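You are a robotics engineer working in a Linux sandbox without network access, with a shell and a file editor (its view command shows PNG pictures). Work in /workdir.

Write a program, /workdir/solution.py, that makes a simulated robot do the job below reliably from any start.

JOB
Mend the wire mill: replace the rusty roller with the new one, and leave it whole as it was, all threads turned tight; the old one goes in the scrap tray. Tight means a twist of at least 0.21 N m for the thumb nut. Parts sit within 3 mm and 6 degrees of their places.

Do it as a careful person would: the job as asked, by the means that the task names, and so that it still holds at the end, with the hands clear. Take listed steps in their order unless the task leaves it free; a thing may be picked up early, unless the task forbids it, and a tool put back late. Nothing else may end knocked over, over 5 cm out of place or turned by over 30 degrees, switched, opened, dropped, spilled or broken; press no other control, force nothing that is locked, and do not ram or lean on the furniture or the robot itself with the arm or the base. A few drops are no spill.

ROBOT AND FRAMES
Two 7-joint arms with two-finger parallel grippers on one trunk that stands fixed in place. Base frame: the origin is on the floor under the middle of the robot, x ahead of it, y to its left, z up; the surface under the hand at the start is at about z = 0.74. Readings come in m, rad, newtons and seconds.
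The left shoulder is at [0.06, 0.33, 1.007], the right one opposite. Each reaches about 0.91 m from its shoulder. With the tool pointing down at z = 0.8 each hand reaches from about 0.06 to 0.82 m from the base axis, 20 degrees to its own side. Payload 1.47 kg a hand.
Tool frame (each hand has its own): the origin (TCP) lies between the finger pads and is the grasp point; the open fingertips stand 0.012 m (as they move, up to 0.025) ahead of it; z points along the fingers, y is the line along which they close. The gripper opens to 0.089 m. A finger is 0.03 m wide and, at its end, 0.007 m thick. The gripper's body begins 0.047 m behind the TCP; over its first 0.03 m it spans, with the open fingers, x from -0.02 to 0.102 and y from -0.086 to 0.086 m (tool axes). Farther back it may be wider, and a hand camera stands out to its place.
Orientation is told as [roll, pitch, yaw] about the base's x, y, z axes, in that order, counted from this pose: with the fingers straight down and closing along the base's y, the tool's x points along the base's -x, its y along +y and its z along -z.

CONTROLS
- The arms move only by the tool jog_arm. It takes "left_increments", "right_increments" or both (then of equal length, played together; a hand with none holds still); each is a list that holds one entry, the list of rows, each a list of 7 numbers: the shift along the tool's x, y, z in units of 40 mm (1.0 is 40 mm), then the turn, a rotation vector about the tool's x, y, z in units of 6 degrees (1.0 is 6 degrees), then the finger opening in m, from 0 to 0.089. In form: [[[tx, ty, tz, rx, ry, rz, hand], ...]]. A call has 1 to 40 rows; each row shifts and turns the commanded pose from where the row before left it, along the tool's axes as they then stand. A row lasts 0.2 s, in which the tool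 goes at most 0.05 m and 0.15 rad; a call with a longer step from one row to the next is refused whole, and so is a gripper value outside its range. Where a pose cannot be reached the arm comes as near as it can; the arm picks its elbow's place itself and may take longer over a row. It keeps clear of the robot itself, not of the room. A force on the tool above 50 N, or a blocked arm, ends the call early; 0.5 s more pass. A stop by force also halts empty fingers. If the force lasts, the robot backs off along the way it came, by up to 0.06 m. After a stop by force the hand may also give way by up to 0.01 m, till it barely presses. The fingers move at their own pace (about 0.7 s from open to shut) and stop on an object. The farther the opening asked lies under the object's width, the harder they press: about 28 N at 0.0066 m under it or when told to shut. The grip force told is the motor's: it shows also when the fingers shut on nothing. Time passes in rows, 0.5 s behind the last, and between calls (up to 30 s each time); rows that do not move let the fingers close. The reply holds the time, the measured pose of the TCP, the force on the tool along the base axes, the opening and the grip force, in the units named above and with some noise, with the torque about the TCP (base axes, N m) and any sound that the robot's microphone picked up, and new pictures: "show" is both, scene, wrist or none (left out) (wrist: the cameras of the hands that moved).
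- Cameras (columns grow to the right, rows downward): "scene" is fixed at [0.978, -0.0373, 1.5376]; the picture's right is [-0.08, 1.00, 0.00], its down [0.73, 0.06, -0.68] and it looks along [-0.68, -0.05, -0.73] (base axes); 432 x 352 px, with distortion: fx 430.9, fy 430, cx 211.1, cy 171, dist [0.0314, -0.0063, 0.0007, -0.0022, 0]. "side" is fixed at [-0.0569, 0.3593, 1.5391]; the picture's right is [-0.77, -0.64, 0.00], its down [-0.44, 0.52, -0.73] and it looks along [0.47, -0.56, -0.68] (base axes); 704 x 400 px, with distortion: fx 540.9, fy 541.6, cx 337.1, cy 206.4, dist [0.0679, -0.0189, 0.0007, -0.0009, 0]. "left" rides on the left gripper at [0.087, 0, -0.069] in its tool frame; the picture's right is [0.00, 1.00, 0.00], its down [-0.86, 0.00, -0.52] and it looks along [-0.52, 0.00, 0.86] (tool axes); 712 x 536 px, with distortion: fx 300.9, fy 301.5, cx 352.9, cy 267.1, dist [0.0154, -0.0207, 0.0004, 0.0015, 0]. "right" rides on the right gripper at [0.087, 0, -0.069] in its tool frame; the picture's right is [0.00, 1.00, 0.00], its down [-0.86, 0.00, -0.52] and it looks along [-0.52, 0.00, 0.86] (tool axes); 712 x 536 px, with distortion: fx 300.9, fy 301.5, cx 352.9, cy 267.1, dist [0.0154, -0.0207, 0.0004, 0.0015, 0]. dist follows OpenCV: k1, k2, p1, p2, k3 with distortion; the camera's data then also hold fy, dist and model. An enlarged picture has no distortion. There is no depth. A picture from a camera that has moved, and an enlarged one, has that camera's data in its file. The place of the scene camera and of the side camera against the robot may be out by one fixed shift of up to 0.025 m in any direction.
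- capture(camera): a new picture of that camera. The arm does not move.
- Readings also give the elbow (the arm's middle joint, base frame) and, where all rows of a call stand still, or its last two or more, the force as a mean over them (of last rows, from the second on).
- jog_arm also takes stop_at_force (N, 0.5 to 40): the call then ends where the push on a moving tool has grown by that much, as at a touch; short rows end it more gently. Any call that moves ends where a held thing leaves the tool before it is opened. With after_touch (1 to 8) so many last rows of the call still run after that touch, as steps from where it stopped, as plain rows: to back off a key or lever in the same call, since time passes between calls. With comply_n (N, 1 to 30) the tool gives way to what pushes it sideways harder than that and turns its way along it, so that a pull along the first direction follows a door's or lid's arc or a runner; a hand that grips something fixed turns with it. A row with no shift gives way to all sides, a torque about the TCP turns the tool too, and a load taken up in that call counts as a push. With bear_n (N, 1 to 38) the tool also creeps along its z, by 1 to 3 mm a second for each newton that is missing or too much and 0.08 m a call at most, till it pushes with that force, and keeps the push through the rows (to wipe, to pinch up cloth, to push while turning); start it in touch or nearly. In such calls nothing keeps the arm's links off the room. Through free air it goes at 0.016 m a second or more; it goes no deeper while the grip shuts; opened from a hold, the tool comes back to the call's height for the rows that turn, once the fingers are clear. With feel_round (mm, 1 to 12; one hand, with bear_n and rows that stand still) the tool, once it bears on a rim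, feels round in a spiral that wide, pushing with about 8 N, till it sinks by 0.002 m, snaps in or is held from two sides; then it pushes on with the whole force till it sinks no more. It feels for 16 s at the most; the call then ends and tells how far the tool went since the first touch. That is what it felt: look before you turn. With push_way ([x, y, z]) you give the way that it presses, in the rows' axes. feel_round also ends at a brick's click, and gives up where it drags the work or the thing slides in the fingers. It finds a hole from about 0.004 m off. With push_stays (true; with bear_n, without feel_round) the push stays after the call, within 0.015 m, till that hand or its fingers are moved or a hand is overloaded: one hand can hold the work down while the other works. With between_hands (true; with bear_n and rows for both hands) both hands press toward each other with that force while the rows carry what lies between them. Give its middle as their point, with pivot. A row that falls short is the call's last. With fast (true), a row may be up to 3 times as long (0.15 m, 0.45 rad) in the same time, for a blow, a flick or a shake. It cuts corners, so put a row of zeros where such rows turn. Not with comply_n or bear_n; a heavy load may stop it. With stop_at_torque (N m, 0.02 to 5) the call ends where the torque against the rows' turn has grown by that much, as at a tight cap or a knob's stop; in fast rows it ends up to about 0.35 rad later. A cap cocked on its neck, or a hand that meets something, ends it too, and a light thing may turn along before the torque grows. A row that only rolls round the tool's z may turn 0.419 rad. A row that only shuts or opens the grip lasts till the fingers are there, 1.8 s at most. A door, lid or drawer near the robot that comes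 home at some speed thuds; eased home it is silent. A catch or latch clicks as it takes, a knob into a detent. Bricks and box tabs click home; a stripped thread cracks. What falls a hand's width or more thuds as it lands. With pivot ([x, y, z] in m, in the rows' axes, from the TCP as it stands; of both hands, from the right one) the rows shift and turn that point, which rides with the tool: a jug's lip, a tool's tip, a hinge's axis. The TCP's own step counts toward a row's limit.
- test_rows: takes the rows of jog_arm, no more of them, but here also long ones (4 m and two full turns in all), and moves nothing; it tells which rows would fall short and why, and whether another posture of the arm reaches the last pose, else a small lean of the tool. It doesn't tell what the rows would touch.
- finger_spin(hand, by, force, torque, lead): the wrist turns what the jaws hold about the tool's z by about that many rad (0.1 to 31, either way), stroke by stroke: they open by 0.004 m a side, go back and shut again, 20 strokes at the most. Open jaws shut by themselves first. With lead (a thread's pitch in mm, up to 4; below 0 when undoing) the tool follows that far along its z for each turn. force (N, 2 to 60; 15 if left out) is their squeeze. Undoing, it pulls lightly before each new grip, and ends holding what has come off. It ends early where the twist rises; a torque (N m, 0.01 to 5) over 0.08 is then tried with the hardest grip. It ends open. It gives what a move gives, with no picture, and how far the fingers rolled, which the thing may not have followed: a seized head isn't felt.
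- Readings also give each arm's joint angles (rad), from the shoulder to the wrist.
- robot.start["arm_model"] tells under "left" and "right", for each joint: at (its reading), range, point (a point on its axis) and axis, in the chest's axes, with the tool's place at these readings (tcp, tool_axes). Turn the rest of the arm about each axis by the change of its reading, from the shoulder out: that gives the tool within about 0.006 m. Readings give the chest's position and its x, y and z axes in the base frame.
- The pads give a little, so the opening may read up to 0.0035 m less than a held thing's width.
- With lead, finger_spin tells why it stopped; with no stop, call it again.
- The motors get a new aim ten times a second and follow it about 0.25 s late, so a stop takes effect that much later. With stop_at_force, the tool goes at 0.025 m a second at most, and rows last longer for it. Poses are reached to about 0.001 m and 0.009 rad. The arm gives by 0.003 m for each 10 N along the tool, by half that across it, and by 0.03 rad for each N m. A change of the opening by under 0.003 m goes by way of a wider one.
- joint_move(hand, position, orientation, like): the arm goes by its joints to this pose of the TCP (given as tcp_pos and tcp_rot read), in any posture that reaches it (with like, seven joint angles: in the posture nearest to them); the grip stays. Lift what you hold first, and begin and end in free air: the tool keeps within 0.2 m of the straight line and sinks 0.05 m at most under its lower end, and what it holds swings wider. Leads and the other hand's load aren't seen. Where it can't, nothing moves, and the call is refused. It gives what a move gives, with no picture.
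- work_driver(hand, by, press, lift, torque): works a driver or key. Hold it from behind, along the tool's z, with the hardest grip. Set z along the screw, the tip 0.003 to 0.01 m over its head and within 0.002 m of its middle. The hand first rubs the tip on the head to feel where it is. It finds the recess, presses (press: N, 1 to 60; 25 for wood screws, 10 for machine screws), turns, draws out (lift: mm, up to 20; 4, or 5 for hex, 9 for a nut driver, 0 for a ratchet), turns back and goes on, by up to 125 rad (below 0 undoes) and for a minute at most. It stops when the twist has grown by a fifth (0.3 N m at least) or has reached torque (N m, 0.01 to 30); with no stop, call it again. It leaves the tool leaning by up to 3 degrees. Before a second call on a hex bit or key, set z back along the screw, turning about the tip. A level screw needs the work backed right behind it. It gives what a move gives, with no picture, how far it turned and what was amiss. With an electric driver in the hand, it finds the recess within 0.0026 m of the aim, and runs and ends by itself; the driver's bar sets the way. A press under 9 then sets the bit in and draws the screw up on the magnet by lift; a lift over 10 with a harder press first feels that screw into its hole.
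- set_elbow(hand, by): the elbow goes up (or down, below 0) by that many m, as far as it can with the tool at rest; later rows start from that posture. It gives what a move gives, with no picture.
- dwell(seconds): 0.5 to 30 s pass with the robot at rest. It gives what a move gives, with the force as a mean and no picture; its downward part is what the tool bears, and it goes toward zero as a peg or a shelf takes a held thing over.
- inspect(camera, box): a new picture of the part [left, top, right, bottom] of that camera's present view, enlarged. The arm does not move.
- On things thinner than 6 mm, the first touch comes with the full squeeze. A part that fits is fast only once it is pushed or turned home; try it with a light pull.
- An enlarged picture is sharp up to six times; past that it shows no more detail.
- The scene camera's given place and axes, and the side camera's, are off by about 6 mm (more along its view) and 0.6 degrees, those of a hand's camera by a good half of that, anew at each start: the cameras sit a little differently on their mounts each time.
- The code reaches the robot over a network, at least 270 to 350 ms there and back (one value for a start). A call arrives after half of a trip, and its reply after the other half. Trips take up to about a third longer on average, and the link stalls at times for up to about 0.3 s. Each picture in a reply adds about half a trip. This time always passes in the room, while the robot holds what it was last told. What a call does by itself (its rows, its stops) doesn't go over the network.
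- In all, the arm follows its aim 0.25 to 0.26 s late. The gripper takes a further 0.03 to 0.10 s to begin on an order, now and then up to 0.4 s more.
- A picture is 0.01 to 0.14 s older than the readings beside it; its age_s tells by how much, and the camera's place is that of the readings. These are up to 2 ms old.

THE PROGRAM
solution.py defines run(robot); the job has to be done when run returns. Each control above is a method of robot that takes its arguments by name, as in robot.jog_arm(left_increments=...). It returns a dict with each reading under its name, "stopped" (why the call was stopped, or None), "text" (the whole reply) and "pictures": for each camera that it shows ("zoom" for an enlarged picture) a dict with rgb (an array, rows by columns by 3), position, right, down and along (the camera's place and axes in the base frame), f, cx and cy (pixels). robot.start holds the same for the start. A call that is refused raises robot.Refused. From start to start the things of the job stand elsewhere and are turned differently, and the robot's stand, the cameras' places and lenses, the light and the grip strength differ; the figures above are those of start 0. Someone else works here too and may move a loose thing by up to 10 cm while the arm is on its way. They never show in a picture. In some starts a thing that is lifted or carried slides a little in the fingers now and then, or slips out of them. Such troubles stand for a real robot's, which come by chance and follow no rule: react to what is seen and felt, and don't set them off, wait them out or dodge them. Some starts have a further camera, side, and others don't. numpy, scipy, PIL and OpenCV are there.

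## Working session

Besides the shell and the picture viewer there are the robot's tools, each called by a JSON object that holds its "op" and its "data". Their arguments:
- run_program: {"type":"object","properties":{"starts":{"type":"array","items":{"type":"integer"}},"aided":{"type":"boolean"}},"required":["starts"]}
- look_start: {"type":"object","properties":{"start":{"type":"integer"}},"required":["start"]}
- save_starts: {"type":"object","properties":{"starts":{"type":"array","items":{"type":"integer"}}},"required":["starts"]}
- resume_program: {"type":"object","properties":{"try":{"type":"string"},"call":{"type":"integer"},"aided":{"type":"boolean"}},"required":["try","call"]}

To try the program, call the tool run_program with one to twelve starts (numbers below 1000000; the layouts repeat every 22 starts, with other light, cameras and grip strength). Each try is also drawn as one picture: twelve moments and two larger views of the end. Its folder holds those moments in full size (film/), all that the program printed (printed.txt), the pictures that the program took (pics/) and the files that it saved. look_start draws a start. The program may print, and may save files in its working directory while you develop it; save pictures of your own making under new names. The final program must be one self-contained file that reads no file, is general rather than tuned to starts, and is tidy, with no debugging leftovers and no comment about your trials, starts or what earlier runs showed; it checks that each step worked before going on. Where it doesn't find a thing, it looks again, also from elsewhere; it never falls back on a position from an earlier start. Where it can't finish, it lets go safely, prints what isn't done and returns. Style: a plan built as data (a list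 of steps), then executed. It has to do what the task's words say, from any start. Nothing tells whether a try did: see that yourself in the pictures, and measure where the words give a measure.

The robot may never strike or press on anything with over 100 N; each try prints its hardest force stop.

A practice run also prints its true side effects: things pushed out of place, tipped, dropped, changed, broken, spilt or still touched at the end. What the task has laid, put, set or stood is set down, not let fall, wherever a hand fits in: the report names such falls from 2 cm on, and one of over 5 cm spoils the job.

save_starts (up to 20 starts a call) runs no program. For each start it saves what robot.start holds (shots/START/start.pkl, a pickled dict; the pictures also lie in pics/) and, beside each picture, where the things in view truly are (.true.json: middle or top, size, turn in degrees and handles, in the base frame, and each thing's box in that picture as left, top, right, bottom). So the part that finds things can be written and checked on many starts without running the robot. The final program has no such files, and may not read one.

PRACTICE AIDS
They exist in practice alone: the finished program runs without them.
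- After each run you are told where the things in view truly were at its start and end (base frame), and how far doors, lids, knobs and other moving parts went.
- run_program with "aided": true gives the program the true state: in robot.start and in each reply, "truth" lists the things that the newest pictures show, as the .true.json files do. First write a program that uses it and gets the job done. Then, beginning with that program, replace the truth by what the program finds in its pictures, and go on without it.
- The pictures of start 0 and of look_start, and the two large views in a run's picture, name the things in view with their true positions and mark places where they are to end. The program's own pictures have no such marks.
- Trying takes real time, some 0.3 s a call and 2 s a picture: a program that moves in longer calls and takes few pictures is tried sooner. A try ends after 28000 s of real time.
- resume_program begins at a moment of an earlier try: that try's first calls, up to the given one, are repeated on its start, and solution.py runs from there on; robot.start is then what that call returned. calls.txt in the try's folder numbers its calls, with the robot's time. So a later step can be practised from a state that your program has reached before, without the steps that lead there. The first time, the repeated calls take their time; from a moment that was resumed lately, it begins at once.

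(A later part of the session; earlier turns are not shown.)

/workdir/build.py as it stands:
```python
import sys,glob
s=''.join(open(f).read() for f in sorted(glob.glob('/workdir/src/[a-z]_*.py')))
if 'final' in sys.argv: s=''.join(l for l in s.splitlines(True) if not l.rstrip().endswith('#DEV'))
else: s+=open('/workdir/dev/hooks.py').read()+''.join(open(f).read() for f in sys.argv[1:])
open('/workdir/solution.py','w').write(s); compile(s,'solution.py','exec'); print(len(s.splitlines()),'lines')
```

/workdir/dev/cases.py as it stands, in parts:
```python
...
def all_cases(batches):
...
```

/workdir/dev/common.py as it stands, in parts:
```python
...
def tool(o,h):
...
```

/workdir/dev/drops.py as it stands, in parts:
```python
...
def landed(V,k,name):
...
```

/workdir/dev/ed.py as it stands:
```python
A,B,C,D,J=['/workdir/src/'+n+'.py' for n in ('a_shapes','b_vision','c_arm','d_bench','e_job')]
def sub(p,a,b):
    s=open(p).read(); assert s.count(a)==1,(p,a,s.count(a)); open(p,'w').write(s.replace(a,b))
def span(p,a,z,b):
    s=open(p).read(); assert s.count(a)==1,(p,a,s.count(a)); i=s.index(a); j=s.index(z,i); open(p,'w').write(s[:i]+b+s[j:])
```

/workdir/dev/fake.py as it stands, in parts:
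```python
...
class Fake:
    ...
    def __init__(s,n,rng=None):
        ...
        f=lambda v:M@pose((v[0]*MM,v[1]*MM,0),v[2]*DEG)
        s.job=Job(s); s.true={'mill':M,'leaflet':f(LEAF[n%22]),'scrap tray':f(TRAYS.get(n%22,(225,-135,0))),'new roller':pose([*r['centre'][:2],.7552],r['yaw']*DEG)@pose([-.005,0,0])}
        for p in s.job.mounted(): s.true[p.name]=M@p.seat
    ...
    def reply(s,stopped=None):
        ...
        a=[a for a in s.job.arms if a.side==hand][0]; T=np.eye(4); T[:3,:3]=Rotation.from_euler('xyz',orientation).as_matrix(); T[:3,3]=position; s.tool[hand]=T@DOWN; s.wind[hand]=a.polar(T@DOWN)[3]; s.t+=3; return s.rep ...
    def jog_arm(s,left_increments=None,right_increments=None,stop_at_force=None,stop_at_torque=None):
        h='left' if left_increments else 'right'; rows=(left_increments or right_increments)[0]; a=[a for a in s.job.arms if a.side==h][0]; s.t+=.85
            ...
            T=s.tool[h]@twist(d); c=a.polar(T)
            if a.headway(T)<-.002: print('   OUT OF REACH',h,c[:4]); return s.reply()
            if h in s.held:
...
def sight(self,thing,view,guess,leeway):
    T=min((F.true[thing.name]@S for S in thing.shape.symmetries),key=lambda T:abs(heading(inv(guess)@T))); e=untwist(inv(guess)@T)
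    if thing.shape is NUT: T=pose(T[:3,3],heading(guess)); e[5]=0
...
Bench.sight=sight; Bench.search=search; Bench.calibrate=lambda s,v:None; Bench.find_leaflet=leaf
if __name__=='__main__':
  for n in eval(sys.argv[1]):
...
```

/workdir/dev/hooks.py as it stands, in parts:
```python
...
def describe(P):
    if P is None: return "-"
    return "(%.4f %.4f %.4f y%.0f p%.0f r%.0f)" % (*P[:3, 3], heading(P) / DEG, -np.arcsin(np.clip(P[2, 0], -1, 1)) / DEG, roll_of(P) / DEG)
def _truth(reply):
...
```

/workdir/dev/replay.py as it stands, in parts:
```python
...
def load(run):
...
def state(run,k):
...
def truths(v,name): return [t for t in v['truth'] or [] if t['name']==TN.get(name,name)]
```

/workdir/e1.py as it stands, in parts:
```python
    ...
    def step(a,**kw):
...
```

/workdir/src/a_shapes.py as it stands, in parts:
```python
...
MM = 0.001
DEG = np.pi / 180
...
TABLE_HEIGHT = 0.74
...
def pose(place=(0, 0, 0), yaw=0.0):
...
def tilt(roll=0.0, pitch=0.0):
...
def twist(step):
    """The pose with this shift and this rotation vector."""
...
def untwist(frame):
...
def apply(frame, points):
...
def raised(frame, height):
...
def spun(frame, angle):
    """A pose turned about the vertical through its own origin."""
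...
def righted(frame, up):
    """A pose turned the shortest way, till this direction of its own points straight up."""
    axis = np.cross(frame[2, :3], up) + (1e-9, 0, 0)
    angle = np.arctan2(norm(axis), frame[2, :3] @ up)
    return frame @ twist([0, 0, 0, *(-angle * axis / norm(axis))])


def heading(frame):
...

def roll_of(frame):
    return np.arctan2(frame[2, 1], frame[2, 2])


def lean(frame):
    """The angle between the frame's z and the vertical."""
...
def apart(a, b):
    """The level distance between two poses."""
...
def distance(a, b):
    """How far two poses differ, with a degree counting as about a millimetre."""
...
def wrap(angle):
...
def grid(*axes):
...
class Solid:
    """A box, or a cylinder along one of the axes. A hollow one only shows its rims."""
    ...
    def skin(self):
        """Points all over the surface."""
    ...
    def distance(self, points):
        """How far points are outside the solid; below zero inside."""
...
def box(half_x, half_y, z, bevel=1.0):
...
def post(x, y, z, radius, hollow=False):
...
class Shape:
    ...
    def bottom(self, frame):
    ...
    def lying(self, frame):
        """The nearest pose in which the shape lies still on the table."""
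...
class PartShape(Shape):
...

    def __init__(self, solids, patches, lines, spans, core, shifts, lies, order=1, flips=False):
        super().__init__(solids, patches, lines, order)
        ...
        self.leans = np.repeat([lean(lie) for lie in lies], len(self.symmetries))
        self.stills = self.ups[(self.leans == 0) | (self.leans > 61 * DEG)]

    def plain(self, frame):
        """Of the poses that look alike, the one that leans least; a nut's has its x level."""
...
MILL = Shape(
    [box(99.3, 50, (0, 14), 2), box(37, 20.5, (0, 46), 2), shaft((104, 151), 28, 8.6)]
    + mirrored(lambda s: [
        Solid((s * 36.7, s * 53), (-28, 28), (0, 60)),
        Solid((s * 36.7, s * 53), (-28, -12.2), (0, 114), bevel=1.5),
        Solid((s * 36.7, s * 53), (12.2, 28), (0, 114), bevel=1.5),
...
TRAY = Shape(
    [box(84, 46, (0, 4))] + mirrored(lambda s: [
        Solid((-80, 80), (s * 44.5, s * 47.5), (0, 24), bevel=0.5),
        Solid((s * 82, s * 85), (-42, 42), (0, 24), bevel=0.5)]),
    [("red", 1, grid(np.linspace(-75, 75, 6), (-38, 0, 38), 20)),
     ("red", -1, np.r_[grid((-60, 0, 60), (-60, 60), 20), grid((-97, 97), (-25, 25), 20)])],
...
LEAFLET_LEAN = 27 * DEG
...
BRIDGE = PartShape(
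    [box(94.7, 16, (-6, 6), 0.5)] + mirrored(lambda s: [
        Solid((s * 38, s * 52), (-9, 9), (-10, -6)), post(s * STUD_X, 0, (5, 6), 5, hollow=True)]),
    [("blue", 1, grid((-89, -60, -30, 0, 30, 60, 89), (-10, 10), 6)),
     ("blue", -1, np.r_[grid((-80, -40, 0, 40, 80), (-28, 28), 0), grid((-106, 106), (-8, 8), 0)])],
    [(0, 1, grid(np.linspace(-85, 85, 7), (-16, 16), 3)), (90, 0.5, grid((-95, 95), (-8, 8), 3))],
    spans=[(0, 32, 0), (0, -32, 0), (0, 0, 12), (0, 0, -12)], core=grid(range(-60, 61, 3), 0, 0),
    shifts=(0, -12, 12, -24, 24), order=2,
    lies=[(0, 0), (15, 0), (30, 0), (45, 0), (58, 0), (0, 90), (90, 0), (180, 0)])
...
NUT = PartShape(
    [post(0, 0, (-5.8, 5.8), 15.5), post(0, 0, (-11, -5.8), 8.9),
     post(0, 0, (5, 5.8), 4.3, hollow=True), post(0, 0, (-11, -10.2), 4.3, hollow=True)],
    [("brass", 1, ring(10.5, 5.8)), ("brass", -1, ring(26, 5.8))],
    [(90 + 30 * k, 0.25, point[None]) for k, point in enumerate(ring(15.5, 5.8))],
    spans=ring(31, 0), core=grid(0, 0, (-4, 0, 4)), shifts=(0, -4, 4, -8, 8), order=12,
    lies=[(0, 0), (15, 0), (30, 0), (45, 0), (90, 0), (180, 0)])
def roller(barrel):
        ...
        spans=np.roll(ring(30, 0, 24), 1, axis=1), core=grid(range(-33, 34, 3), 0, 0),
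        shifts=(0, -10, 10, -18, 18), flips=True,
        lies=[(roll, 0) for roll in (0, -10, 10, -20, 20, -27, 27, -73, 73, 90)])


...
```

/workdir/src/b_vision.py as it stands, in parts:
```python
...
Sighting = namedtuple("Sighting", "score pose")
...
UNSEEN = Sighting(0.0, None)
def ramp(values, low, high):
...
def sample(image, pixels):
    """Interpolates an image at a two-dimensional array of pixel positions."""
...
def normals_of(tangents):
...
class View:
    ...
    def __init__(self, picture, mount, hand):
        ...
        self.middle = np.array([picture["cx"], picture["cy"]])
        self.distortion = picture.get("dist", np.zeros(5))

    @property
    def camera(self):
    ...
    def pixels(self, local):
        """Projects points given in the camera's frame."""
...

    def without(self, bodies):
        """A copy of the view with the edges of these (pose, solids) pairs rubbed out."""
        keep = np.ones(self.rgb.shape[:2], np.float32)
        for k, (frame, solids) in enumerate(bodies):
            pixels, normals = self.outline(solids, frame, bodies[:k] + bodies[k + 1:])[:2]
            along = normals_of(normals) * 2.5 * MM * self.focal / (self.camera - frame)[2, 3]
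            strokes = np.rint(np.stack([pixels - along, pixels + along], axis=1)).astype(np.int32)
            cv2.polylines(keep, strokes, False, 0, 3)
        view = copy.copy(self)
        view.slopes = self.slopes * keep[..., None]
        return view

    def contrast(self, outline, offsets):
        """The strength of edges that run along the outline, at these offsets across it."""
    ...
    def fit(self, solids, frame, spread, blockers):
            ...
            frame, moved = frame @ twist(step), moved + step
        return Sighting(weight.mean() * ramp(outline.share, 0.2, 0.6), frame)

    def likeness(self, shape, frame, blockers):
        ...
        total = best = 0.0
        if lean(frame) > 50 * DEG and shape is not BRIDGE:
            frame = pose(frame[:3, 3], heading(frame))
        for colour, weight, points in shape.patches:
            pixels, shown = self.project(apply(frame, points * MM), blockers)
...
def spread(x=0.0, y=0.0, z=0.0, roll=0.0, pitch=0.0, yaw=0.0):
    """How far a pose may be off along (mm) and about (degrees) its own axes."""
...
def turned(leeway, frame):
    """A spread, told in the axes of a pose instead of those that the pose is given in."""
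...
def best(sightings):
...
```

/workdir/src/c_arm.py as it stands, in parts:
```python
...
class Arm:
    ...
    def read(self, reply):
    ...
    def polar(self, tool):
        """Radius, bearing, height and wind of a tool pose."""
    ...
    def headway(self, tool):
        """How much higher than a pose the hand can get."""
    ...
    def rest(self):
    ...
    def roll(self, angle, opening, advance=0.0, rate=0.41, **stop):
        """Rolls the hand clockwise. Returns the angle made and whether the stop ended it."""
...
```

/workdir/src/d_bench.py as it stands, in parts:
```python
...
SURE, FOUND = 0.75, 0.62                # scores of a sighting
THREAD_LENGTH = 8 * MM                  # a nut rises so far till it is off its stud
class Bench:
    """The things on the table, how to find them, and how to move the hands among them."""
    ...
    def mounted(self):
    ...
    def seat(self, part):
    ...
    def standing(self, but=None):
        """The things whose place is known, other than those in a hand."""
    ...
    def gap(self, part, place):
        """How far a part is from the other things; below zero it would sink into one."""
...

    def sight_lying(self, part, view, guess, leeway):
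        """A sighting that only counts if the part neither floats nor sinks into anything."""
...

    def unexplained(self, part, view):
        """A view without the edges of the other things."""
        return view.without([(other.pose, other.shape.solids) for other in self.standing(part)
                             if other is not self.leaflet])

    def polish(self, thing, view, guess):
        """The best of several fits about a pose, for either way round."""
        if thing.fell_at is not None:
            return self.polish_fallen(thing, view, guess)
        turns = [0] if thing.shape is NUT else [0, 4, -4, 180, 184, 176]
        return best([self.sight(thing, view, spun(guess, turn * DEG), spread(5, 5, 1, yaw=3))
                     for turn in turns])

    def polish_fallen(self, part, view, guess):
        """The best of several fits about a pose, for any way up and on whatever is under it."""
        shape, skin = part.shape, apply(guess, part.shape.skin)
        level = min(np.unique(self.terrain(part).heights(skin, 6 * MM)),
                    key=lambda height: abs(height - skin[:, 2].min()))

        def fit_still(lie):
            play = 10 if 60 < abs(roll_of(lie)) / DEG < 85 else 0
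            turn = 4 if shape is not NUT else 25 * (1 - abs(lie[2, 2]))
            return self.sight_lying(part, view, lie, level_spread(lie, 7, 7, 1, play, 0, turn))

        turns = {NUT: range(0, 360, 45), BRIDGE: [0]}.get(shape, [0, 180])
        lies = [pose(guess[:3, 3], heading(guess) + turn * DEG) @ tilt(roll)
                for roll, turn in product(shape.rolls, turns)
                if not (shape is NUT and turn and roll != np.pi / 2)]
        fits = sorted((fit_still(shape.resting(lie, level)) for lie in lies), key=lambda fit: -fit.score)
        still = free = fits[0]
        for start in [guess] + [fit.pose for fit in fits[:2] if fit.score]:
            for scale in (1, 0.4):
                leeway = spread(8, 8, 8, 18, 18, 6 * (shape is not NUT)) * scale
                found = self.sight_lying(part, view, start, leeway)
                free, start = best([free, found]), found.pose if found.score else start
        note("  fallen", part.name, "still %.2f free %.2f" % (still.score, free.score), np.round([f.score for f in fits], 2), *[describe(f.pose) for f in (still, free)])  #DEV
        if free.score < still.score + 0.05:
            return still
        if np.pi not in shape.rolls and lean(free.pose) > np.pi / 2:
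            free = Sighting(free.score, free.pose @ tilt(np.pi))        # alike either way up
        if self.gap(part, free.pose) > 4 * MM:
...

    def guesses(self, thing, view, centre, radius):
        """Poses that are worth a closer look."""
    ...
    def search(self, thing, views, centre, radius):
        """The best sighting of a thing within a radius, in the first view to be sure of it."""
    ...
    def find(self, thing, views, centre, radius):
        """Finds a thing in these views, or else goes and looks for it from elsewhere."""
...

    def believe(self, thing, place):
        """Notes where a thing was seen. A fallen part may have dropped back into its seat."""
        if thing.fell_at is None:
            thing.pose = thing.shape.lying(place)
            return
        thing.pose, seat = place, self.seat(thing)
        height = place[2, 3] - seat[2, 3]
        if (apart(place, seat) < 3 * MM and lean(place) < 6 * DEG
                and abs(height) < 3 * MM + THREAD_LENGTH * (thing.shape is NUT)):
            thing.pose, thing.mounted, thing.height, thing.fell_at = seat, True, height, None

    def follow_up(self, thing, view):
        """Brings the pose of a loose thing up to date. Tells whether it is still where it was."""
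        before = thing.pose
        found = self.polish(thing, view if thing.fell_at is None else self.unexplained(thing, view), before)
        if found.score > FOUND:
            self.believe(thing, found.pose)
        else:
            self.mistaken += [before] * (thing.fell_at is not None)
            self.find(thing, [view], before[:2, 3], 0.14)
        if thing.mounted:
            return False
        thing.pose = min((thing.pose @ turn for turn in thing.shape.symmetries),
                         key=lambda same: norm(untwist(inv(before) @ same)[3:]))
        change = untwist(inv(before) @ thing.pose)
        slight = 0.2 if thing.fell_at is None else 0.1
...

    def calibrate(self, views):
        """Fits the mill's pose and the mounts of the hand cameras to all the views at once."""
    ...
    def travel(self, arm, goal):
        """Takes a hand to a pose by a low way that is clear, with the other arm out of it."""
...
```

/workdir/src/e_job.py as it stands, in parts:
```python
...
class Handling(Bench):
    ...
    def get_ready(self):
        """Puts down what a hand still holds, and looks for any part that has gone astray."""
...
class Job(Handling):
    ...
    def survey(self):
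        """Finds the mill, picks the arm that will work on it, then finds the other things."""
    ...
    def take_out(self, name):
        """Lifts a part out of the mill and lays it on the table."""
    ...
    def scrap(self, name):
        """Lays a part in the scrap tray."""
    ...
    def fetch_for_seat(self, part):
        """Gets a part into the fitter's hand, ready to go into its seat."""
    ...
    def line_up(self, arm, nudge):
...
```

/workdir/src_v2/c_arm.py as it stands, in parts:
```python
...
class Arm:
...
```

```bash
cd /workdir && python3 - <<'E'
exec(open('/workdir/dev/ed.py').read())
span(D,'    def believe(self','    def calibrate(self','''    def believe(self, thing, place):
        """Notes where a thing was seen. A fallen part may have dropped back into its seat."""
        if thing.fell_at is None:
            thing.pose = thing.shape.lying(place)
            return
        thing.pose, seat = thing.shape.plain(place), self.seat(thing)
        height = place[2, 3] - seat[2, 3]
        in_line = thing.shape is NUT or thing.shape is BRIDGE or place[:3, 0] @ seat[:3, 0] > 0
        if (apart(place, seat) < 3 * MM and lean(thing.pose) < 6 * DEG and in_line
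                and abs(height) < 3 * MM + THREAD_LENGTH * (thing.shape is NUT)):
            thing.pose, thing.mounted, thing.height, thing.fell_at = seat, True, height, None

    def follow_up(self, thing, view):
        """Brings the pose of a loose thing up to date. Tells whether it was about where believed."""
        before = thing.pose
        found = self.polish(thing, view, before)
        if found.score < FOUND:
            self.mistaken += [before] * (thing.fell_at is not None)
            self.find(thing, [view], before[:2, 3], 0.14)
            return False
        self.believe(thing, min((found.pose @ turn for turn in thing.shape.symmetries),
                                key=lambda same: distance(before, same)))
        return True

''')
E
cat > dev/phys.py <<'E'
"""my own physics bench: drops parts on their way and lets the handling code get them back (perception is truth plus noise)"""
import sys; ARGS=sys.argv[1:]
exec(open('/workdir/dev/fake.py').read().split("if __name__")[0])
import mujoco, traceback
SNAP='/tmp/snaps.pkl'
def collect():
    global F,Job
    out=[]
    for n in range(22):
        F=Fake(n); J=Job; Job=lambda r:F.job; jog=F.jog_arm; step=[0]
        def spy(**k):
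            h='left' if 'left_increments' in k else 'right'; rows=k[h+'_increments'][0]; a=[a for a in F.job.arms if a.side==h][0]
            if h in F.held and a.load and len(k)==1:
                T=F.tool[h]
                for r in rows:
                    N=T@twist(np.array(r[:6])*np.repeat([.04,6*DEG],3))
                    if norm(N[:3,3]-T[:3,3])>.004: out.append(dict(n=n,step=step[0],side=h,T=T,N=N,held=F.held[h],true=dict(F.true),mounted=[p.name for p in F.job.mounted()],fitter=F.job.fitter.side,known={k:t.pose for k,t in F.job.things.items()}))
                    T=N
            return jog(**k)
        F.jog_arm=spy; F.job.survey()
        for i,(what,f,a) in enumerate(PLAN[1:],1): step[0]=i; f(F.job,*a)
        Job=J; print(n,len(out),flush=True)
    pickle.dump(out,open(SNAP,'wb'))
def quat(T): return np.roll(Rotation.from_matrix(T[:3,:3]).as_quat(),1)
def S(v): return ' '.join('%.6f'%x for x in v)
def geoms(solids,T=np.eye(4),extra=''):
    o=''
    for s in solids:
        if s.hollow: continue
        if s.axis is None: o+=f'<geom type="box" size="{S(s.half)}" pos="{S(apply(T,s.centre))}" quat="{S(quat(T))}" {extra}/>'
        else: o+=f'<geom type="cylinder" size="{s.half[1]} {s.half[s.axis]}" pos="{S(apply(T,s.centre))}" quat="{S(quat(T@tilt(pitch=np.pi/2*(s.axis==0))))}" {extra}/>'
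    return o
class Capped(Exception): pass
class Phys(Fake):
    def __init__(s,snap,seed):
        Fake.__init__(s,snap['n']); s.rng=rng=np.random.default_rng(seed); job=s.job; s.true=dict(snap['true']); M=s.M; h=snap['side']; name,H=snap['held']; s.name=name
        job.fitter=[a for a in job.arms if a.side==snap['fitter']][0]; job.roughness=lambda p:np.zeros(len(p))
        for k,t in job.things.items(): t.pose=snap['known'][k]; t.mounted=k in snap['mounted']
        job.leaflet.pose=s.true['leaflet']@pose((*rng.normal(0,LEAFERR,2),0),rng.normal(0,LEAFERR*2))
        for a in job.arms: s.tool[a.side]=snap['T'] if a.side==h else a.rest(); s.wind[a.side]=a.polar(s.tool[a.side])[3]; s.w[a.side]=.03 if a.side==h else .041; a.opening=SHUT if a.side==h else .041
        for a in job.arms: a.read(s.reply())
        arm=job.busy=[a for a in job.arms if a.side==h][0]; arm.load,arm.hold=job.things[name],H
        s.true[name]=snap['T']@H; s.free=[p.name for p in job.parts if not p.mounted]
        L=s.true['leaflet']; sheet=L@pose((0,-.0945,0))@tilt(np.pi/2-LEAFLET_LEAN)
        w=geoms([box(350,290,(-30,0))],M@pose((0,.02,0)),'name="table"')+geoms([box(600,100,(-30,0))],M@pose((0,.36,-.0001)))+geoms([Solid((-215,215),(0,305),(-2,0))],sheet,'name="leaflet"')+geoms(TRAY.solids,s.true['scrap tray'])
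        stud=[x for x in MILL.solids if x.half[0]<.004]
        w+=geoms([x for x in MILL.solids if x not in stud],M)+geoms(stud,M,'contype="2" conaffinity="2"')
        for p in job.parts:
            if p.mounted: w+=geoms(p.shape.solids,s.true[p.name]); continue
            P=s.true[p.name]; bits='' if 'roller' not in p.name else 'contype="3" conaffinity="3"'
            w+=f'<body name="{p.name}" pos="{S(P[:3,3])}" quat="{S(quat(P))}"><freejoint/>{geoms(p.shape.solids,extra=bits+" density=%s"%(chr(34)+"8000"+chr(34)))}</body>'
        T=snap['T']; fing=''
        for sg in (-1,1):
            so=[Solid((-15,15),(0,sg*7),(9.6,24.6)),Solid((-15,15),(0,sg*12),(-10,9.6)),Solid((-15,15),(sg*2,sg*26),(-25,-10)),Solid((-15,15),(sg*10,sg*40),(-60,-25))]
            fing+=f'<body name="f{sg}" gravcomp="1"><joint name="j{sg}" type="slide" axis="0 {sg} 0" range="0 .0445" armature="1" damping="120"/>'+geoms(so,extra='contype="4" conaffinity="3" friction="1.1 .006 .0001" condim="4" mass=".02"')+'</body>'
        body=geoms([box(34,48,(-230,-47)),Solid((20,110),(-18,18),(-130,-58)),post(0,0,(-300,-205),100)],extra='contype="4" conaffinity="3" mass=".3"')
        xml=f'''<mujoco><option timestep=".002" integrator="implicitfast" cone="elliptic" impratio="10"/><default><geom friction=".45 .002 .00005" condim="6" solref=".005 1" solimp=".98 .995 .001"/></default>
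        <worldbody>{w}<body name="aim" mocap="true" pos="{S(T[:3,3])}" quat="{S(quat(T))}"/><body name="hand" gravcomp="1" pos="{S(T[:3,3])}" quat="{S(quat(T))}"><freejoint/><inertial pos="0 0 0" mass="3" diaginertia=".03 .03 .03"/>{body}{fing}</body></worldbody>
        <equality><weld body1="aim" body2="hand" solref="-1500 -80" solimp=".95 .95 .001" torquescale="1"/><joint joint1="j-1" joint2="j1" solref=".004 1" solimp=".99 .99 .001"/></equality>
        <actuator><position joint="j1" kp="17000" forcerange="-56 56"/></actuator></mujoco>'''
        s.m=mujoco.MjModel.from_xml_string(xml); s.d=d=mujoco.MjData(s.m); s.hand=h; s.aim=T; s.knock=0; s.hard=0; s.drops=0
        s.mine={s.m.body(b).id for b in ('hand','f-1','f1')}; s.hb=s.m.body('hand').id
        for j in ('j-1','j1'): d.joint(j).qpos=.0165
        d.ctrl[0]=.0165+rng.uniform(0,.003); v=(snap['N'][:3,3]-T[:3,3])/.2; a=s.m.body(name).dofadr[0]; d.qvel[a:a+3]=v; d.qvel[a+3:a+6]=rng.normal(0,1,3); a=s.m.body('hand').dofadr[0]; d.qvel[a:a+3]=v
        s.go(snap['N'],.2); s.go(raised(snap['N'],.003),1); d.ctrl[0]=.01; s.go(s.aim,3); s.sync(); s.landed=s.true[name]; s.t=0; s.knock=s.hard=0
        for a in job.arms: a.read(s.reply())
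    def body(s,n):
        b=s.d.body(n); T=np.eye(4); T[:3,:3]=b.xmat.reshape(3,3); T[:3,3]=b.xpos; return T
    def sync(s):
        for n in s.free: s.true[n]=s.body(n)
        h=s.hand; a=[a for a in s.job.arms if a.side==h][0]; s.tool[h]=s.body('hand'); s.w[h]=float(2*s.d.joint('j1').qpos[0]); s.wind[h]+=wrap(a.polar(s.tool[h])[3]-s.wind[h])
    def force(s): return -s.d.efc_force[:3].copy()
    def go(s,T,dur,stop=None):
        q0,q1=quat(s.aim),quat(T); q1=q1*np.sign(q0@q1+1e-12); p0=s.aim[:3,3].copy(); n=max(int(dur/.01),1)
        for i in range(1,n+1):
            s.d.mocap_pos[0]=p0+(T[:3,3]-p0)*i/n; q=q0+(q1-q0)*i/n; s.d.mocap_quat[0]=q/norm(q); mujoco.mj_step(s.m,s.d,5); s.t+=.01
            if stop and i%2==0:
                why=stop(s.force())
                if why: s.aim=s.body('aim'); return why
        s.aim=T
    def switch(s,h):
        if h==s.hand: return
        s.hand=h; T=s.aim=s.tool[h]; a=s.m.jnt_qposadr[s.m.body('hand').jntadr[0]]; s.d.qpos[a:a+7]=np.r_[T[:3,3],quat(T)]; s.d.mocap_pos[0]=T[:3,3]; s.d.mocap_quat[0]=quat(T)
        for j in ('j-1','j1'): s.d.joint(j).qpos=s.w[h]/2
        s.d.ctrl[0]=s.w[h]/2; mujoco.mj_forward(s.m,s.d)
    def capture(s,camera):
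        s.pics+=1; return Fake.capture(s,camera)
    pics=0
    def jog_arm(s,left_increments=None,right_increments=None,stop_at_force=None,stop_at_torque=None,bear_n=None,push_way=None):
        h='left' if left_increments else 'right'; rows=(left_increments or right_increments)[0]; a=[a for a in s.job.arms if a.side==h][0]; s.switch(h)
        if s.t>900: raise Capped()
        f0=s.force(); why=None; avg=[f0]
        def stop(f):
            avg[0]=.6*avg[0]+.4*f; f=avg[0]; s.hard=max(s.hard,norm(f)) if not bear_n else s.hard
            if norm(f)>50: return 'force'
            if stop_at_force and norm(f-f0)>stop_at_force and way@(f-f0)*SIGN>.5*stop_at_force: return 'asked'
        for r in rows:
            d=np.array(r[:6])*np.repeat([.04,6*DEG],3); assert norm(d[:3])<=.05 and norm(d[3:])<=(.419 if not d[[0,1,3,4]].any() else .15),d
            T=s.aim@twist(d); way=T[:3,3]-s.aim[:3,3]; way/=norm(way)+1e-9
            if a.headway(T)<-.002: note('OUT OF REACH'); break
            dur=max(.2,norm(d[:3])/.025 if stop_at_force else 0)
            if abs(s.d.ctrl[0]-r[6]/2)>1e-5: s.d.ctrl[0]=r[6]/2; dur=.6
            if bear_n:
                for _ in range(3): s.go(raised(s.aim,-np.clip((bear_n+SIGN*s.force()[2])*1e-5,-.001,.001)),.04)
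                T=s.aim@twist(d)
            why=s.go(T,dur,stop)
            if why: break
        if why=='force': s.aim=s.body('hand')
        s.go(s.aim,.4); s.sync(); s.t+=.45
        return s.reply(why)
SIGN=-1; LEAFERR=.005
def noisy(thing,k=1):
    T=F.true[thing.name]; return T if thing.shape in (MILL,TRAY) else T@twist(F.rng.normal(0,1,6)*np.repeat([.0005,.6*DEG],3)*k)
def p_sight(self,thing,view,guess,leeway):
    T=noisy(thing,.4)
    T=min((T@x for x in (thing.shape.symmetries if thing.shape is not NUT else [pose(yaw=a*DEG) for a in range(0,360,3)])),key=lambda T:distance(guess,T)); e=np.abs(untwist(inv(guess)@T))
    return Sighting(.9,T) if (e<1.2*leeway+spread(2,2,2,3,3,3)).all() else Sighting(.1,guess)
def p_polish(self,thing,view,guess):
    T=noisy(thing,1+(thing.fell_at is not None))
    if norm(T[:3,3]-guess[:3,3])>.014 or T[2,3]<.7: return UNSEEN
    if thing.fell_at is None and min(lean(T@x) for x in thing.shape.symmetries)>8*DEG: return UNSEEN
    still=thing.shape.lying(T)
    return Sighting(.9,still if distance(still,T)<.004 else T)
def p_search(self,thing,views,centre,radius):
    T=F.true[thing.name]
    return p_polish(self,thing,None,T) if views and norm(T[:2,3]-centre)<radius*1.2 else UNSEEN
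class Done(Exception): pass
def test(i,snaps,verbose=False):
    global F,note
    rng=np.random.default_rng(i); snap=snaps[rng.integers(len(snaps))]; log=[]
    def note(*a):
        log.append(a[0] if a else '')
        if verbose and not str(a[0]).startswith(('    jog','settle','view')): print('%6.1f'%F.t,*a,'   TRUE',describe(F.true[F.name]))
    F=Phys(snap,i); job=F.job; part=job.things[F.name]; t0=time.process_time(); land=inv(F.M)@F.landed
    where='(%4.0f %4.0f %3.0f) lean %3.0f'%(*land[:3,3]*1e3,min(lean(land@x) for x in part.shape.symmetries)/DEG)
    def finish():
        if part.mounted: return
        if 'rusty' in part.name: return job.scrap(part.name)
        if snap['step']<6 and job.gap(part,part.pose)<.015: job.take_out(part.name)
        if part.shape is NUT:
            arm=job.fetch_for_seat(part); job.travel(arm,job.over_stud(part,1,.028)); job.line_up(arm,np.zeros(3))
        elif snap['step']<6 and 'bridge' in part.name or snap['step']>6 or 'grooved' in part.name: job.put_in(part.name)
    why=[]; res='FAIL'
    if F.landed[2,3]<.7: res='floor'
    elif F.w[F.hand]>.024: res='held'
    else:
      for _ in range(ATTEMPTS):
        try: job.get_ready(); finish(); res='ok'; break
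        except Trouble as e: why.append(str(e).replace(part.name,'#')); note('TROUBLE',e)
        except Capped: res='CAP'; break
        except Exception: res='CRASH'; traceback.print_exc(); break
    print(i,res,'L%d s%d'%(snap['n'],snap['step']),part.name[:7],where,'t %.0f parks %d drags %d hard %.0f cpu %.0f'%(F.t,log.count('spot'),log.count('drag'),F.hard,time.process_time()-t0),*dict.fromkeys(why),flush=True)
if __name__=='__main__':
    if ARGS[0]=='collect': collect()
    else:
        snaps=pickle.load(open(SNAP,'rb')); Bench.sight=p_sight; Bench.polish=p_polish; Bench.search=p_search; note_view=lambda *a:None
        for i in eval(ARGS[0]): test(i,snaps,len(ARGS)>1)
E
python3 build.py && cd /workdir && time OMP_NUM_THREADS=1 FK=/tmp/fk python3 dev/fake.py "[9,15]"
```

```text
1974 lines
9 solution.py:68: RuntimeWarning: invalid value encountered in divide
  return frame @ twist([0, 0, 0, *(-angle * axis / norm(axis))])
solution.py:415: RuntimeWarning: invalid value encountered in cast
  cells = np.rint((points[:, :2] - self.CORNER) / self.CELL).astype(np.int32)
Traceback (most recent call last):
  File "/workdir/dev/fake.py", line 79, in <module>
    try: _run(F)
         ~~~~^^^
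  File "solution.py", line 1908, in run
    if not any(attempt(robot, what, job.get_ready, action) for _ in range(ATTEMPTS)):
           ~~~^^^^^^^^^^^^^^^^^^^^^^^^^^^^^^^^^^^^^^^^^^^^^^^^^^^^^^^^^^^^^^^^^^^^^^
  File "solution.py", line 1908, in <genexpr>
    if not any(attempt(robot, what, job.get_ready, action) for _ in range(ATTEMPTS)):
               ~~~~~~~^^^^^^^^^^^^^^^^^^^^^^^^^^^^^^^^^^^^
  File "solution.py", line 1895, in attempt
    action()
    ~~~~~~^^
  File "solution.py", line 1648, in take_out
    self.park(self.take(part).arm)
    ~~~~~~~~~^^^^^^^^^^^^^^^^^^^^^
  File "solution.py", line 1581, in park
    self.follow_up(part, self.look(arm))
    ~~~~~~~~~~~~~~^^^^^^^^^^^^^^^^^^^^^^
  File "solution.py", line 1123, in follow_up
    found = self.polish(thing, view, before)
  File "solution.py", line 1018, in polish
    return self.polish_fallen(thing, view, guess)
           ~~~~~~~~~~~~~~~~~~^^^^^^^^^^^^^^^^^^^^
  File "solution.py", line 1036, in polish_fallen
    for roll, turn in product(shape.rolls, turns)
                              ^^^^^^^^^^^
AttributeError: 'PartShape' object has no attribute 'rolls'

real	0m18.514s
user	0m16.897s
sys	0m0.467s
```

```bash
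cd /workdir && python3 - <<'E'
exec(open('/workdir/dev/ed.py').read())
sub(A,'''    axis = np.cross(frame[2, :3], up) + (1e-9, 0, 0)
    angle = np.arctan2(norm(axis), frame[2, :3] @ up)
    return frame @ twist([0, 0, 0, *(-angle * axis / norm(axis))])''','''    axis = np.cross(up, frame[2, :3])
    angle = np.arctan2(norm(axis), frame[2, :3] @ up)
    return frame @ twist([0, 0, 0, *axis / np.sinc(angle / np.pi)])''')
sub(A,'''def roll_of(frame):
    return np.arctan2(frame[2, 1], frame[2, 2])
''','''def facing(frame, point):
    """A pose rolled about its x till its z is nearest to a point."""
    _, y, z = apply(inv(frame), point)
    return frame @ tilt(np.arctan2(-y, z))
''')
sub(A,'(-10, 10), 6)),\n     ("blue", -1, np.r_[grid((-80','(-11, -4, 4, 11), 6)),\n     ("blue", -1, np.r_[grid((-80')
sub('/workdir/dev/hooks.py','roll_of(P) / DEG','np.arctan2(P[2, 1], P[2, 2]) / DEG')
sub(B,'''        if lean(frame) > 50 * DEG and shape is not BRIDGE:
            frame = pose(frame[:3, 3], heading(frame))
''','''        if lean(frame) > 20 * DEG:
            frame = facing(frame, self.camera[:3, 3])
''')
sub(B,'''        self.distortion = picture.get("dist", np.zeros(5))
''','''        self.distortion = picture.get("dist", np.zeros(5))
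        self.kept = np.ones(self.rgb.shape[:2], np.float32)     # 0 where edges are rubbed out
''')
span(B,'    def without(self','    def contrast','''    def without(self, bodies):
        """A copy of the view with the edges of these (pose, solids) pairs rubbed out."""
        view = copy.copy(self)
        view.kept = np.ones_like(self.kept)
        for k, (frame, solids) in enumerate(bodies):
            outline = self.outline(solids, frame, bodies[:k] + bodies[k + 1:])
            along = normals_of(outline.normals) * 2.5 * MM * norm(outline.by_pose[:, :3], axis=1)[:, None]
            strokes = np.stack([outline.pixels - along, outline.pixels + along], axis=1)
            cv2.polylines(view.kept, np.rint(strokes).astype(np.int32), False, 0, 2)
        view.slopes = self.slopes * view.kept[..., None]
        return view

''')
sub(B,'''        return Sighting(weight.mean() * ramp(outline.share, 0.2, 0.6), frame)''','''        kept = sample(self.kept, outline.pixels[None])[0] ** 2 + 1e-6
        return Sighting(np.average(weight, weights=kept)
                        * ramp(outline.share * kept.mean(), 0.15, 0.5), frame)''')
span(D,'    def unexplained(self','    def guesses(self','''    def unexplained(self, part, view):
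        """A view without the edges of the other things."""
        return view.without([(other.pose, other.shape.solids) for other in self.standing(part)
                             if other is not self.leaflet])

    def polish(self, thing, view, guess):
        """The best of several fits about a pose, for either way round."""
        if thing.fell_at is not None:
            return self.polish_fallen(thing, view, guess)
        turns = [0] if thing.shape is NUT else [0, 4, -4, 180, 184, 176]
        return best([self.sight(thing, view, spun(guess, turn * DEG), spread(5, 5, 1, yaw=3))
                     for turn in turns])

    def polish_fallen(self, part, view, guess):
        """The best of several fits about a pose, for any way up and on whatever is under it."""
        shape, eye, nut = part.shape, view.camera[:3, 3], part.shape is NUT

        def on_table(frame):
            """A pose moved along the line of sight till it is on the table."""
            ray = eye - frame[:3, 3]
            return pose(ray * (TABLE_HEIGHT - shape.bottom(frame)) / ray[2]) @ frame

        def fit_still(lie):
            free = spread(7, 7, 1, 10 * (0.2 < abs(lie[2, 2]) < 0.4), 0, 25 * (1 - abs(lie[2, 2])) if nut else 4)
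            return self.sight_lying(part, view, lie, turned(free, spun(lie, -heading(lie))))

        def fit_free(start, scale):
            return self.sight(part, view, start, spread(10, 8, 8, 18, 14, 6 * (not nut)) * scale)

        turns = {NUT: range(0, 360, 45), BRIDGE: [0]}.get(shape, [0, 180])
        flat = [pose(guess[:3, 3], heading(guess) + turn * DEG) for turn in turns]
        lies = [shape.lying(guess)] + [
            on_table(frame @ tilt(roll * DEG)) for roll in shape.rolls
            for frame in (flat[:1] if nut and roll != 90 else flat)]
        still = best([fit_still(lie) for lie in lies])
        if still.score > FOUND and self.gap(part, still.pose) > 12 * MM:
            return still
        askew = [facing(frame, eye) @ tilt(pitch=pitch * DEG) @ tilt(roll * DEG) for frame in flat
                 for roll, pitch in product(*(((0, 40, 140, 180), [0]) if nut else (
                     range(0, 360 if shape is BRIDGE else 180, 45), (0, -35, 35))))]
        starts = [max(frame, on_table(frame), key=lambda start: start[2, 3]) for frame in askew]
        fits = [fit_free(start, 1) for start in [guess, *starts]] + [still]
        free = UNSEEN
        for _, start in sorted((fit for fit in fits if fit.score), key=lambda fit: -fit.score)[:4]:
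            free = best([free, self.plausible(part, best([fit_free(start, scale) for scale in (1, 0.3)]))])
        note("  fallen", part.name, "still %.2f free %.2f" % (still.score, free.score), *[describe(f.pose) for f in (still, free)])  #DEV
        return still if free.score < still.score + 0.05 else free

''')
span(D,'    def sight_lying(self','    def unexplained','''    def plausible(self, part, sighting):
        """A sighting that only counts if the part neither floats nor sinks into anything."""
        if not sighting.score:
            return UNSEEN
        gap = min(self.gap(part, sighting.pose), part.shape.bottom(sighting.pose) - TABLE_HEIGHT)
        return Sighting(sighting.score * ramp(-abs(gap), -10 * MM, -4 * MM), sighting.pose)

''')
sub(D,'return self.sight_lying(part, view, lie, turned(free, spun(lie, -heading(lie))))','return self.plausible(part, self.sight(part, view, lie, turned(free, spun(lie, -heading(lie)))))')
sub(D,'found = self.polish(thing, view, before)','found = self.polish(thing, view if thing.fell_at is None else self.unexplained(thing, view), before)')
sub(A,'''        self.stills = self.ups[(self.leans == 0) | (self.leans > 61 * DEG)]
''','''        self.stills = self.ups[(self.leans == 0) | (self.leans > 61 * DEG)]
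        self.rolls = rolls
''')
sub(A,'shifts, lies, order=1, flips=False)','shifts, lies, rolls, order=1, flips=False)')
sub(A,'    shifts=(0, -12, 12, -24, 24), order=2,','    shifts=(0, -12, 12, -24, 24), order=2, rolls=(0, 90, 180, -90),')
sub(A,'shifts=(0, -4, 4, -8, 8), order=12,','shifts=(0, -4, 4, -8, 8), order=12, rolls=(0, 90, 180),')
sub(A,'shifts=(0, -10, 10, -18, 18), flips=True,','shifts=(0, -10, 10, -18, 18), flips=True, rolls=(0, 75, -75),')
sub('/workdir/dev/fake.py','''    T=min((F.true[thing.name]@S for S in thing.shape.symmetries),key=lambda T:abs(heading(inv(guess)@T)))''','''    T=min((F.true[thing.name]@S for S in thing.shape.symmetries),key=lambda T:distance(guess,T))''')
E
python3 build.py && time OMP_NUM_THREADS=1 FK=/tmp/fk python3 dev/fake.py "[9,15]"
```

```text
1983 lines
9     fitter left sim 595 picks 6 high 16 gap (np.float64(0.0149), 314) wind 149 cpu 20
15     fitter left sim 638 picks 7 high 17 gap (np.float64(0.0066), 434) wind 149 cpu 25
real	0m45.874s
user	0m44.463s
sys	0m0.613s
```

```bash
cd /workdir && (OMP_NUM_THREADS=1 FK=/tmp/fk2 python3 dev/phys.py collect > /tmp/collect.log 2>&1 &) ; cat > dev/evalp.py <<'E'
"""scores the search for fallen parts on saved views"""
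exec(open('/workdir/dev/cases.py').read())
def check(run,name,t,k,verbose=False):
    job,view,v=state(run,k); part=job.things[name]; centre=part.fell_at if part.fell_at is not None else np.array(t['centre'][:2]); part.pose=None; part.mounted=False; part.fell_at=centre; QUIET[0]=None if verbose else True
    t0=time.process_time(); f=job.search(part,[view],centre,.35); dt=time.process_time()-t0
    if f.pose is None: return 'none          ',f,view,job
    mid=(part.shape.skin.max(0)+part.shape.skin.min(0))/2; e=norm(apply(f.pose,mid)-t['centre'])*1e3; l=lean(f.pose)/DEG; tl=t['tilt']
    if 'roller' in name: l,tl=min(l,180-l),min(tl,180-tl)
    dy=0 if part.shape is NUT else abs(wrap((heading(f.pose)-t['yaw']*DEG)*part.shape.order))/part.shape.order/DEG
    return '%.2f e%-3.0f l%-3.0f%s%s'%(f.score,min(e,999),l,'y' if dy>8 else ' ','*' if f.score>FOUND and (e>7 or abs(l-tl)>25 or dy>8) else ' '),f,view,job
if __name__=='__main__':
  cases=all_cases(sys.argv[1].split(',')); t0=time.time()
  for i,(run,name,t,ks) in enumerate(cases):
    if len(sys.argv)>2 and i not in eval(sys.argv[2]): continue
    ks=[k for k in ks if any(norm(np.array(u['centre'])-t['centre'])<.004 for u in truths(load(run)[k],name))][:3]
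    print('%2d'%i,run[4:].ljust(8),name[:7].ljust(7),'z%3.0f t%3d |'%(t['centre'][2]*1e3-740,t['tilt']),*[str(k).rjust(3)+': '+check(run,name,t,k,len(sys.argv)>3)[0] for k in ks],flush=True)
  print('time',time.time()-t0)
E
OMP_NUM_THREADS=1 python3 dev/evalp.py 022
```

```text
 0 start1   new rol z 15 t  0 |  21: 0.80 e1   l0      22: 0.86 e2   l2    
 1 start1   bridge  z 16 t 90 |  30: 0.87 e2   l95     31: 0.95 e1   l90     32: 0.84 e1   l90   
 2 start2   crank-s z  8 t  0 |   4: 1.08 e3   l19   
 3 start4   crank-s z  8 t  0 |   4: 1.10 e1   l0       5: 1.10 e1   l0       6: 1.09 e1   l0    
 4 start4   other n z  8 t180 |  10: 0.86 e3   l0   *  11: 1.02 e1   l180  
 5 start5   rusty r z123 t 59 |  15: 0.85 e2   l61     16: 0.79 e6   l16  *  17: 0.90 e5   l60   
 6 start5   grooved z121 t 53 | 100: 0.79 e4   l15  * 101: 0.86 e3   l55    102: 0.81 e5   l52   
 7 start6   crank-s z 16 t142 |   4: 0.63 e13  l180 *
 8 start7   bridge  z 22 t  9 |   9: 0.91 e7   l16     10: 1.06 e1   l7      11: 0.97 e1   l12   
 9 start7   grooved z 72 t115 |  29: 0.34 e38  l28 y   30: none            31: 0.54 e328 l90 y 
10 start8   crank-s z  8 t180 |   4: 0.97 e1   l0   *   5: 1.01 e1   l180  
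11 start10  rusty r z 15 t 70 |  15: 0.53 e1   l72     16: 0.56 e9   l0  y   17: 0.62 e7   l0  y 
12 start12  other n z  8 t180 |   6: 0.88 e1   l0   *   7: 0.98 e1   l180     8: 0.95 e0   l180  
Still running in the background as job /tmp/bash_jobs.1000/672f766d35e2 (pid 5722).
```

```bash
cd /workdir && tail -n +14 /tmp/bash_jobs.1000/672f766d35e2/stdout; tail -3 /tmp/collect.log; cat > /tmp/prof.py <<'E'
import sys; sys.argv=['x']
exec(open('/workdir/dev/evalp.py').read().split("if __name__")[0])
cases=all_cases(['022']); run,name,t,ks=cases[11]
import cProfile,pstats
cProfile.run('print(check(run,name,t,ks[0],True)[0])','/tmp/p.out'); pstats.Stats('/tmp/p.out').sort_stats('cumtime').print_stats(24)
E
OMP_NUM_THREADS=1 python3 /tmp/prof.py | cut -c1-170
```

```text
13 start12  bridge  z  8 t  0 |  16: 1.07 e2   l7      17: 0.98 e1   l1    
14 start12  new rol z 15 t180 |  27: 0.85 e1   l0      28: 0.80 e0   l0    
15 start12  crank-s z  8 t180 |  47: 1.08 e2   l10  *
16 start13  crank-s z  8 t  0 |   4: 0.88 e1   l0       5: 1.03 e1   l0    
17 start13  grooved z 15 t 70 |  14: 0.72 e1   l72     15: 0.65 e1   l77     16: 0.76 e2   l71   
18 start13  rusty r z 31 t 39 |  46: 0.92 e6   l36     47: 0.80 e3   l41     48: 0.82 e61  l42 y*
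19 start14  other n z  8 t  0 |   6: 1.03 e1   l0       7: 0.99 e1   l1    
20 start14  grooved z 15 t  0 |  17: 0.56 e1   l0      18: 0.68 e1   l0      19: 0.71 e2   l0    
21 start14  rusty r z121 t 47 |  23: 0.88 e3   l66     24: 0.78 e6   l55     25: 0.80 e3   l22   
22 start17  bridge  z  8 t  0 |   9: 1.09 e1   l0      10: 1.05 e1   l0    
23 start17  bridge  z  8 t  0 |  26: 1.03 e1   l0      27: 1.00 e1   l0    
24 start17  crank-s z  8 t  0 |  32: 1.03 e1   l0      33: 1.05 e1   l0    
25 start17  other n z  8 t  0 |  37: 0.95 e2   l0      38: 1.04 e0   l0    
time 1029.3908863067627
  File "solution.py", line 1697, in fetch_for_seat
  File "solution.py", line 1362, in fetch
Trouble: the new roller does not come to lie well
  fallen rusty roller still 0.53 free 0.56 (0.3977 -0.0926 0.7545 y-55 p0 r72) (0.3975 -0.0920 0.7521 y-55 p2 r71)
  fallen rusty roller still 0.46 free 0.52 (0.3374 -0.1275 0.7553 y2 p0 r-0) (0.3368 -0.1375 0.7606 y4 p6 r50)
  fallen rusty roller still 0.43 free 0.52 (0.3350 -0.1297 0.7577 y19 p1 r-76) (0.3364 -0.1368 0.7570 y-176 p-6 r80)
search rusty roller 0.53 (0.3977 -0.0926 0.7545 y-55 p0 r72)
0.53 e1   l72   
Tue Dec 22 00:46:22 2026    /tmp/p.out

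         4352106 function calls (4352096 primitive calls) in 34.972 seconds

   Ordered by: cumulative time
   List reduced from 405 to 24 due to restriction <24>

   ncalls  tottime  percall  cumtime  percall filename:lineno(function)
        1    0.000    0.000   34.974   34.974 {built-in method builtins.exec}
        1    0.000    0.000   34.974   34.974 <string>:1(<module>)
        1    0.000    0.000   34.974   34.974 <string>:3(check)
        1    0.001    0.001   34.907   34.907 src:1076(search)
      137    0.012    0.000   31.002    0.226 src:989(sight)
        3    0.000    0.000   27.718    9.239 src:1020(polish)
        3    0.003    0.001   27.718    9.239 src:1028(polish_fallen)
      137    0.074    0.001   24.752    0.181 src:604(fit)
       99    0.002    0.000   22.952    0.232 src:1041(fit_free)
      829    0.392    0.000   18.460    0.022 src:545(outline)
     1526    1.171    0.001   15.648    0.010 src:527(project)
    97112    8.589    0.000   11.511    0.000 src:146(hides)
     4155    1.386    0.000    6.359    0.002 src:162(edges)
      137    0.032    0.000    6.137    0.045 src:621(likeness)
      411    1.393    0.003    5.603    0.014 src:592(vote)
       21    0.001    0.000    4.558    0.217 src:1037(fit_still)
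        1    0.001    0.001    3.091    3.091 src:1063(guesses)
        4    0.356    0.089    3.077    0.769 src:633(sweep)
   305756    2.610    0.000    2.610    0.000 {method 'reduce' of 'numpy.ufunc' objects}
      160    0.087    0.001    1.714    0.011 src:655(layer)
     7483    1.044    0.000    1.239    0.000 src:180(corners)
```

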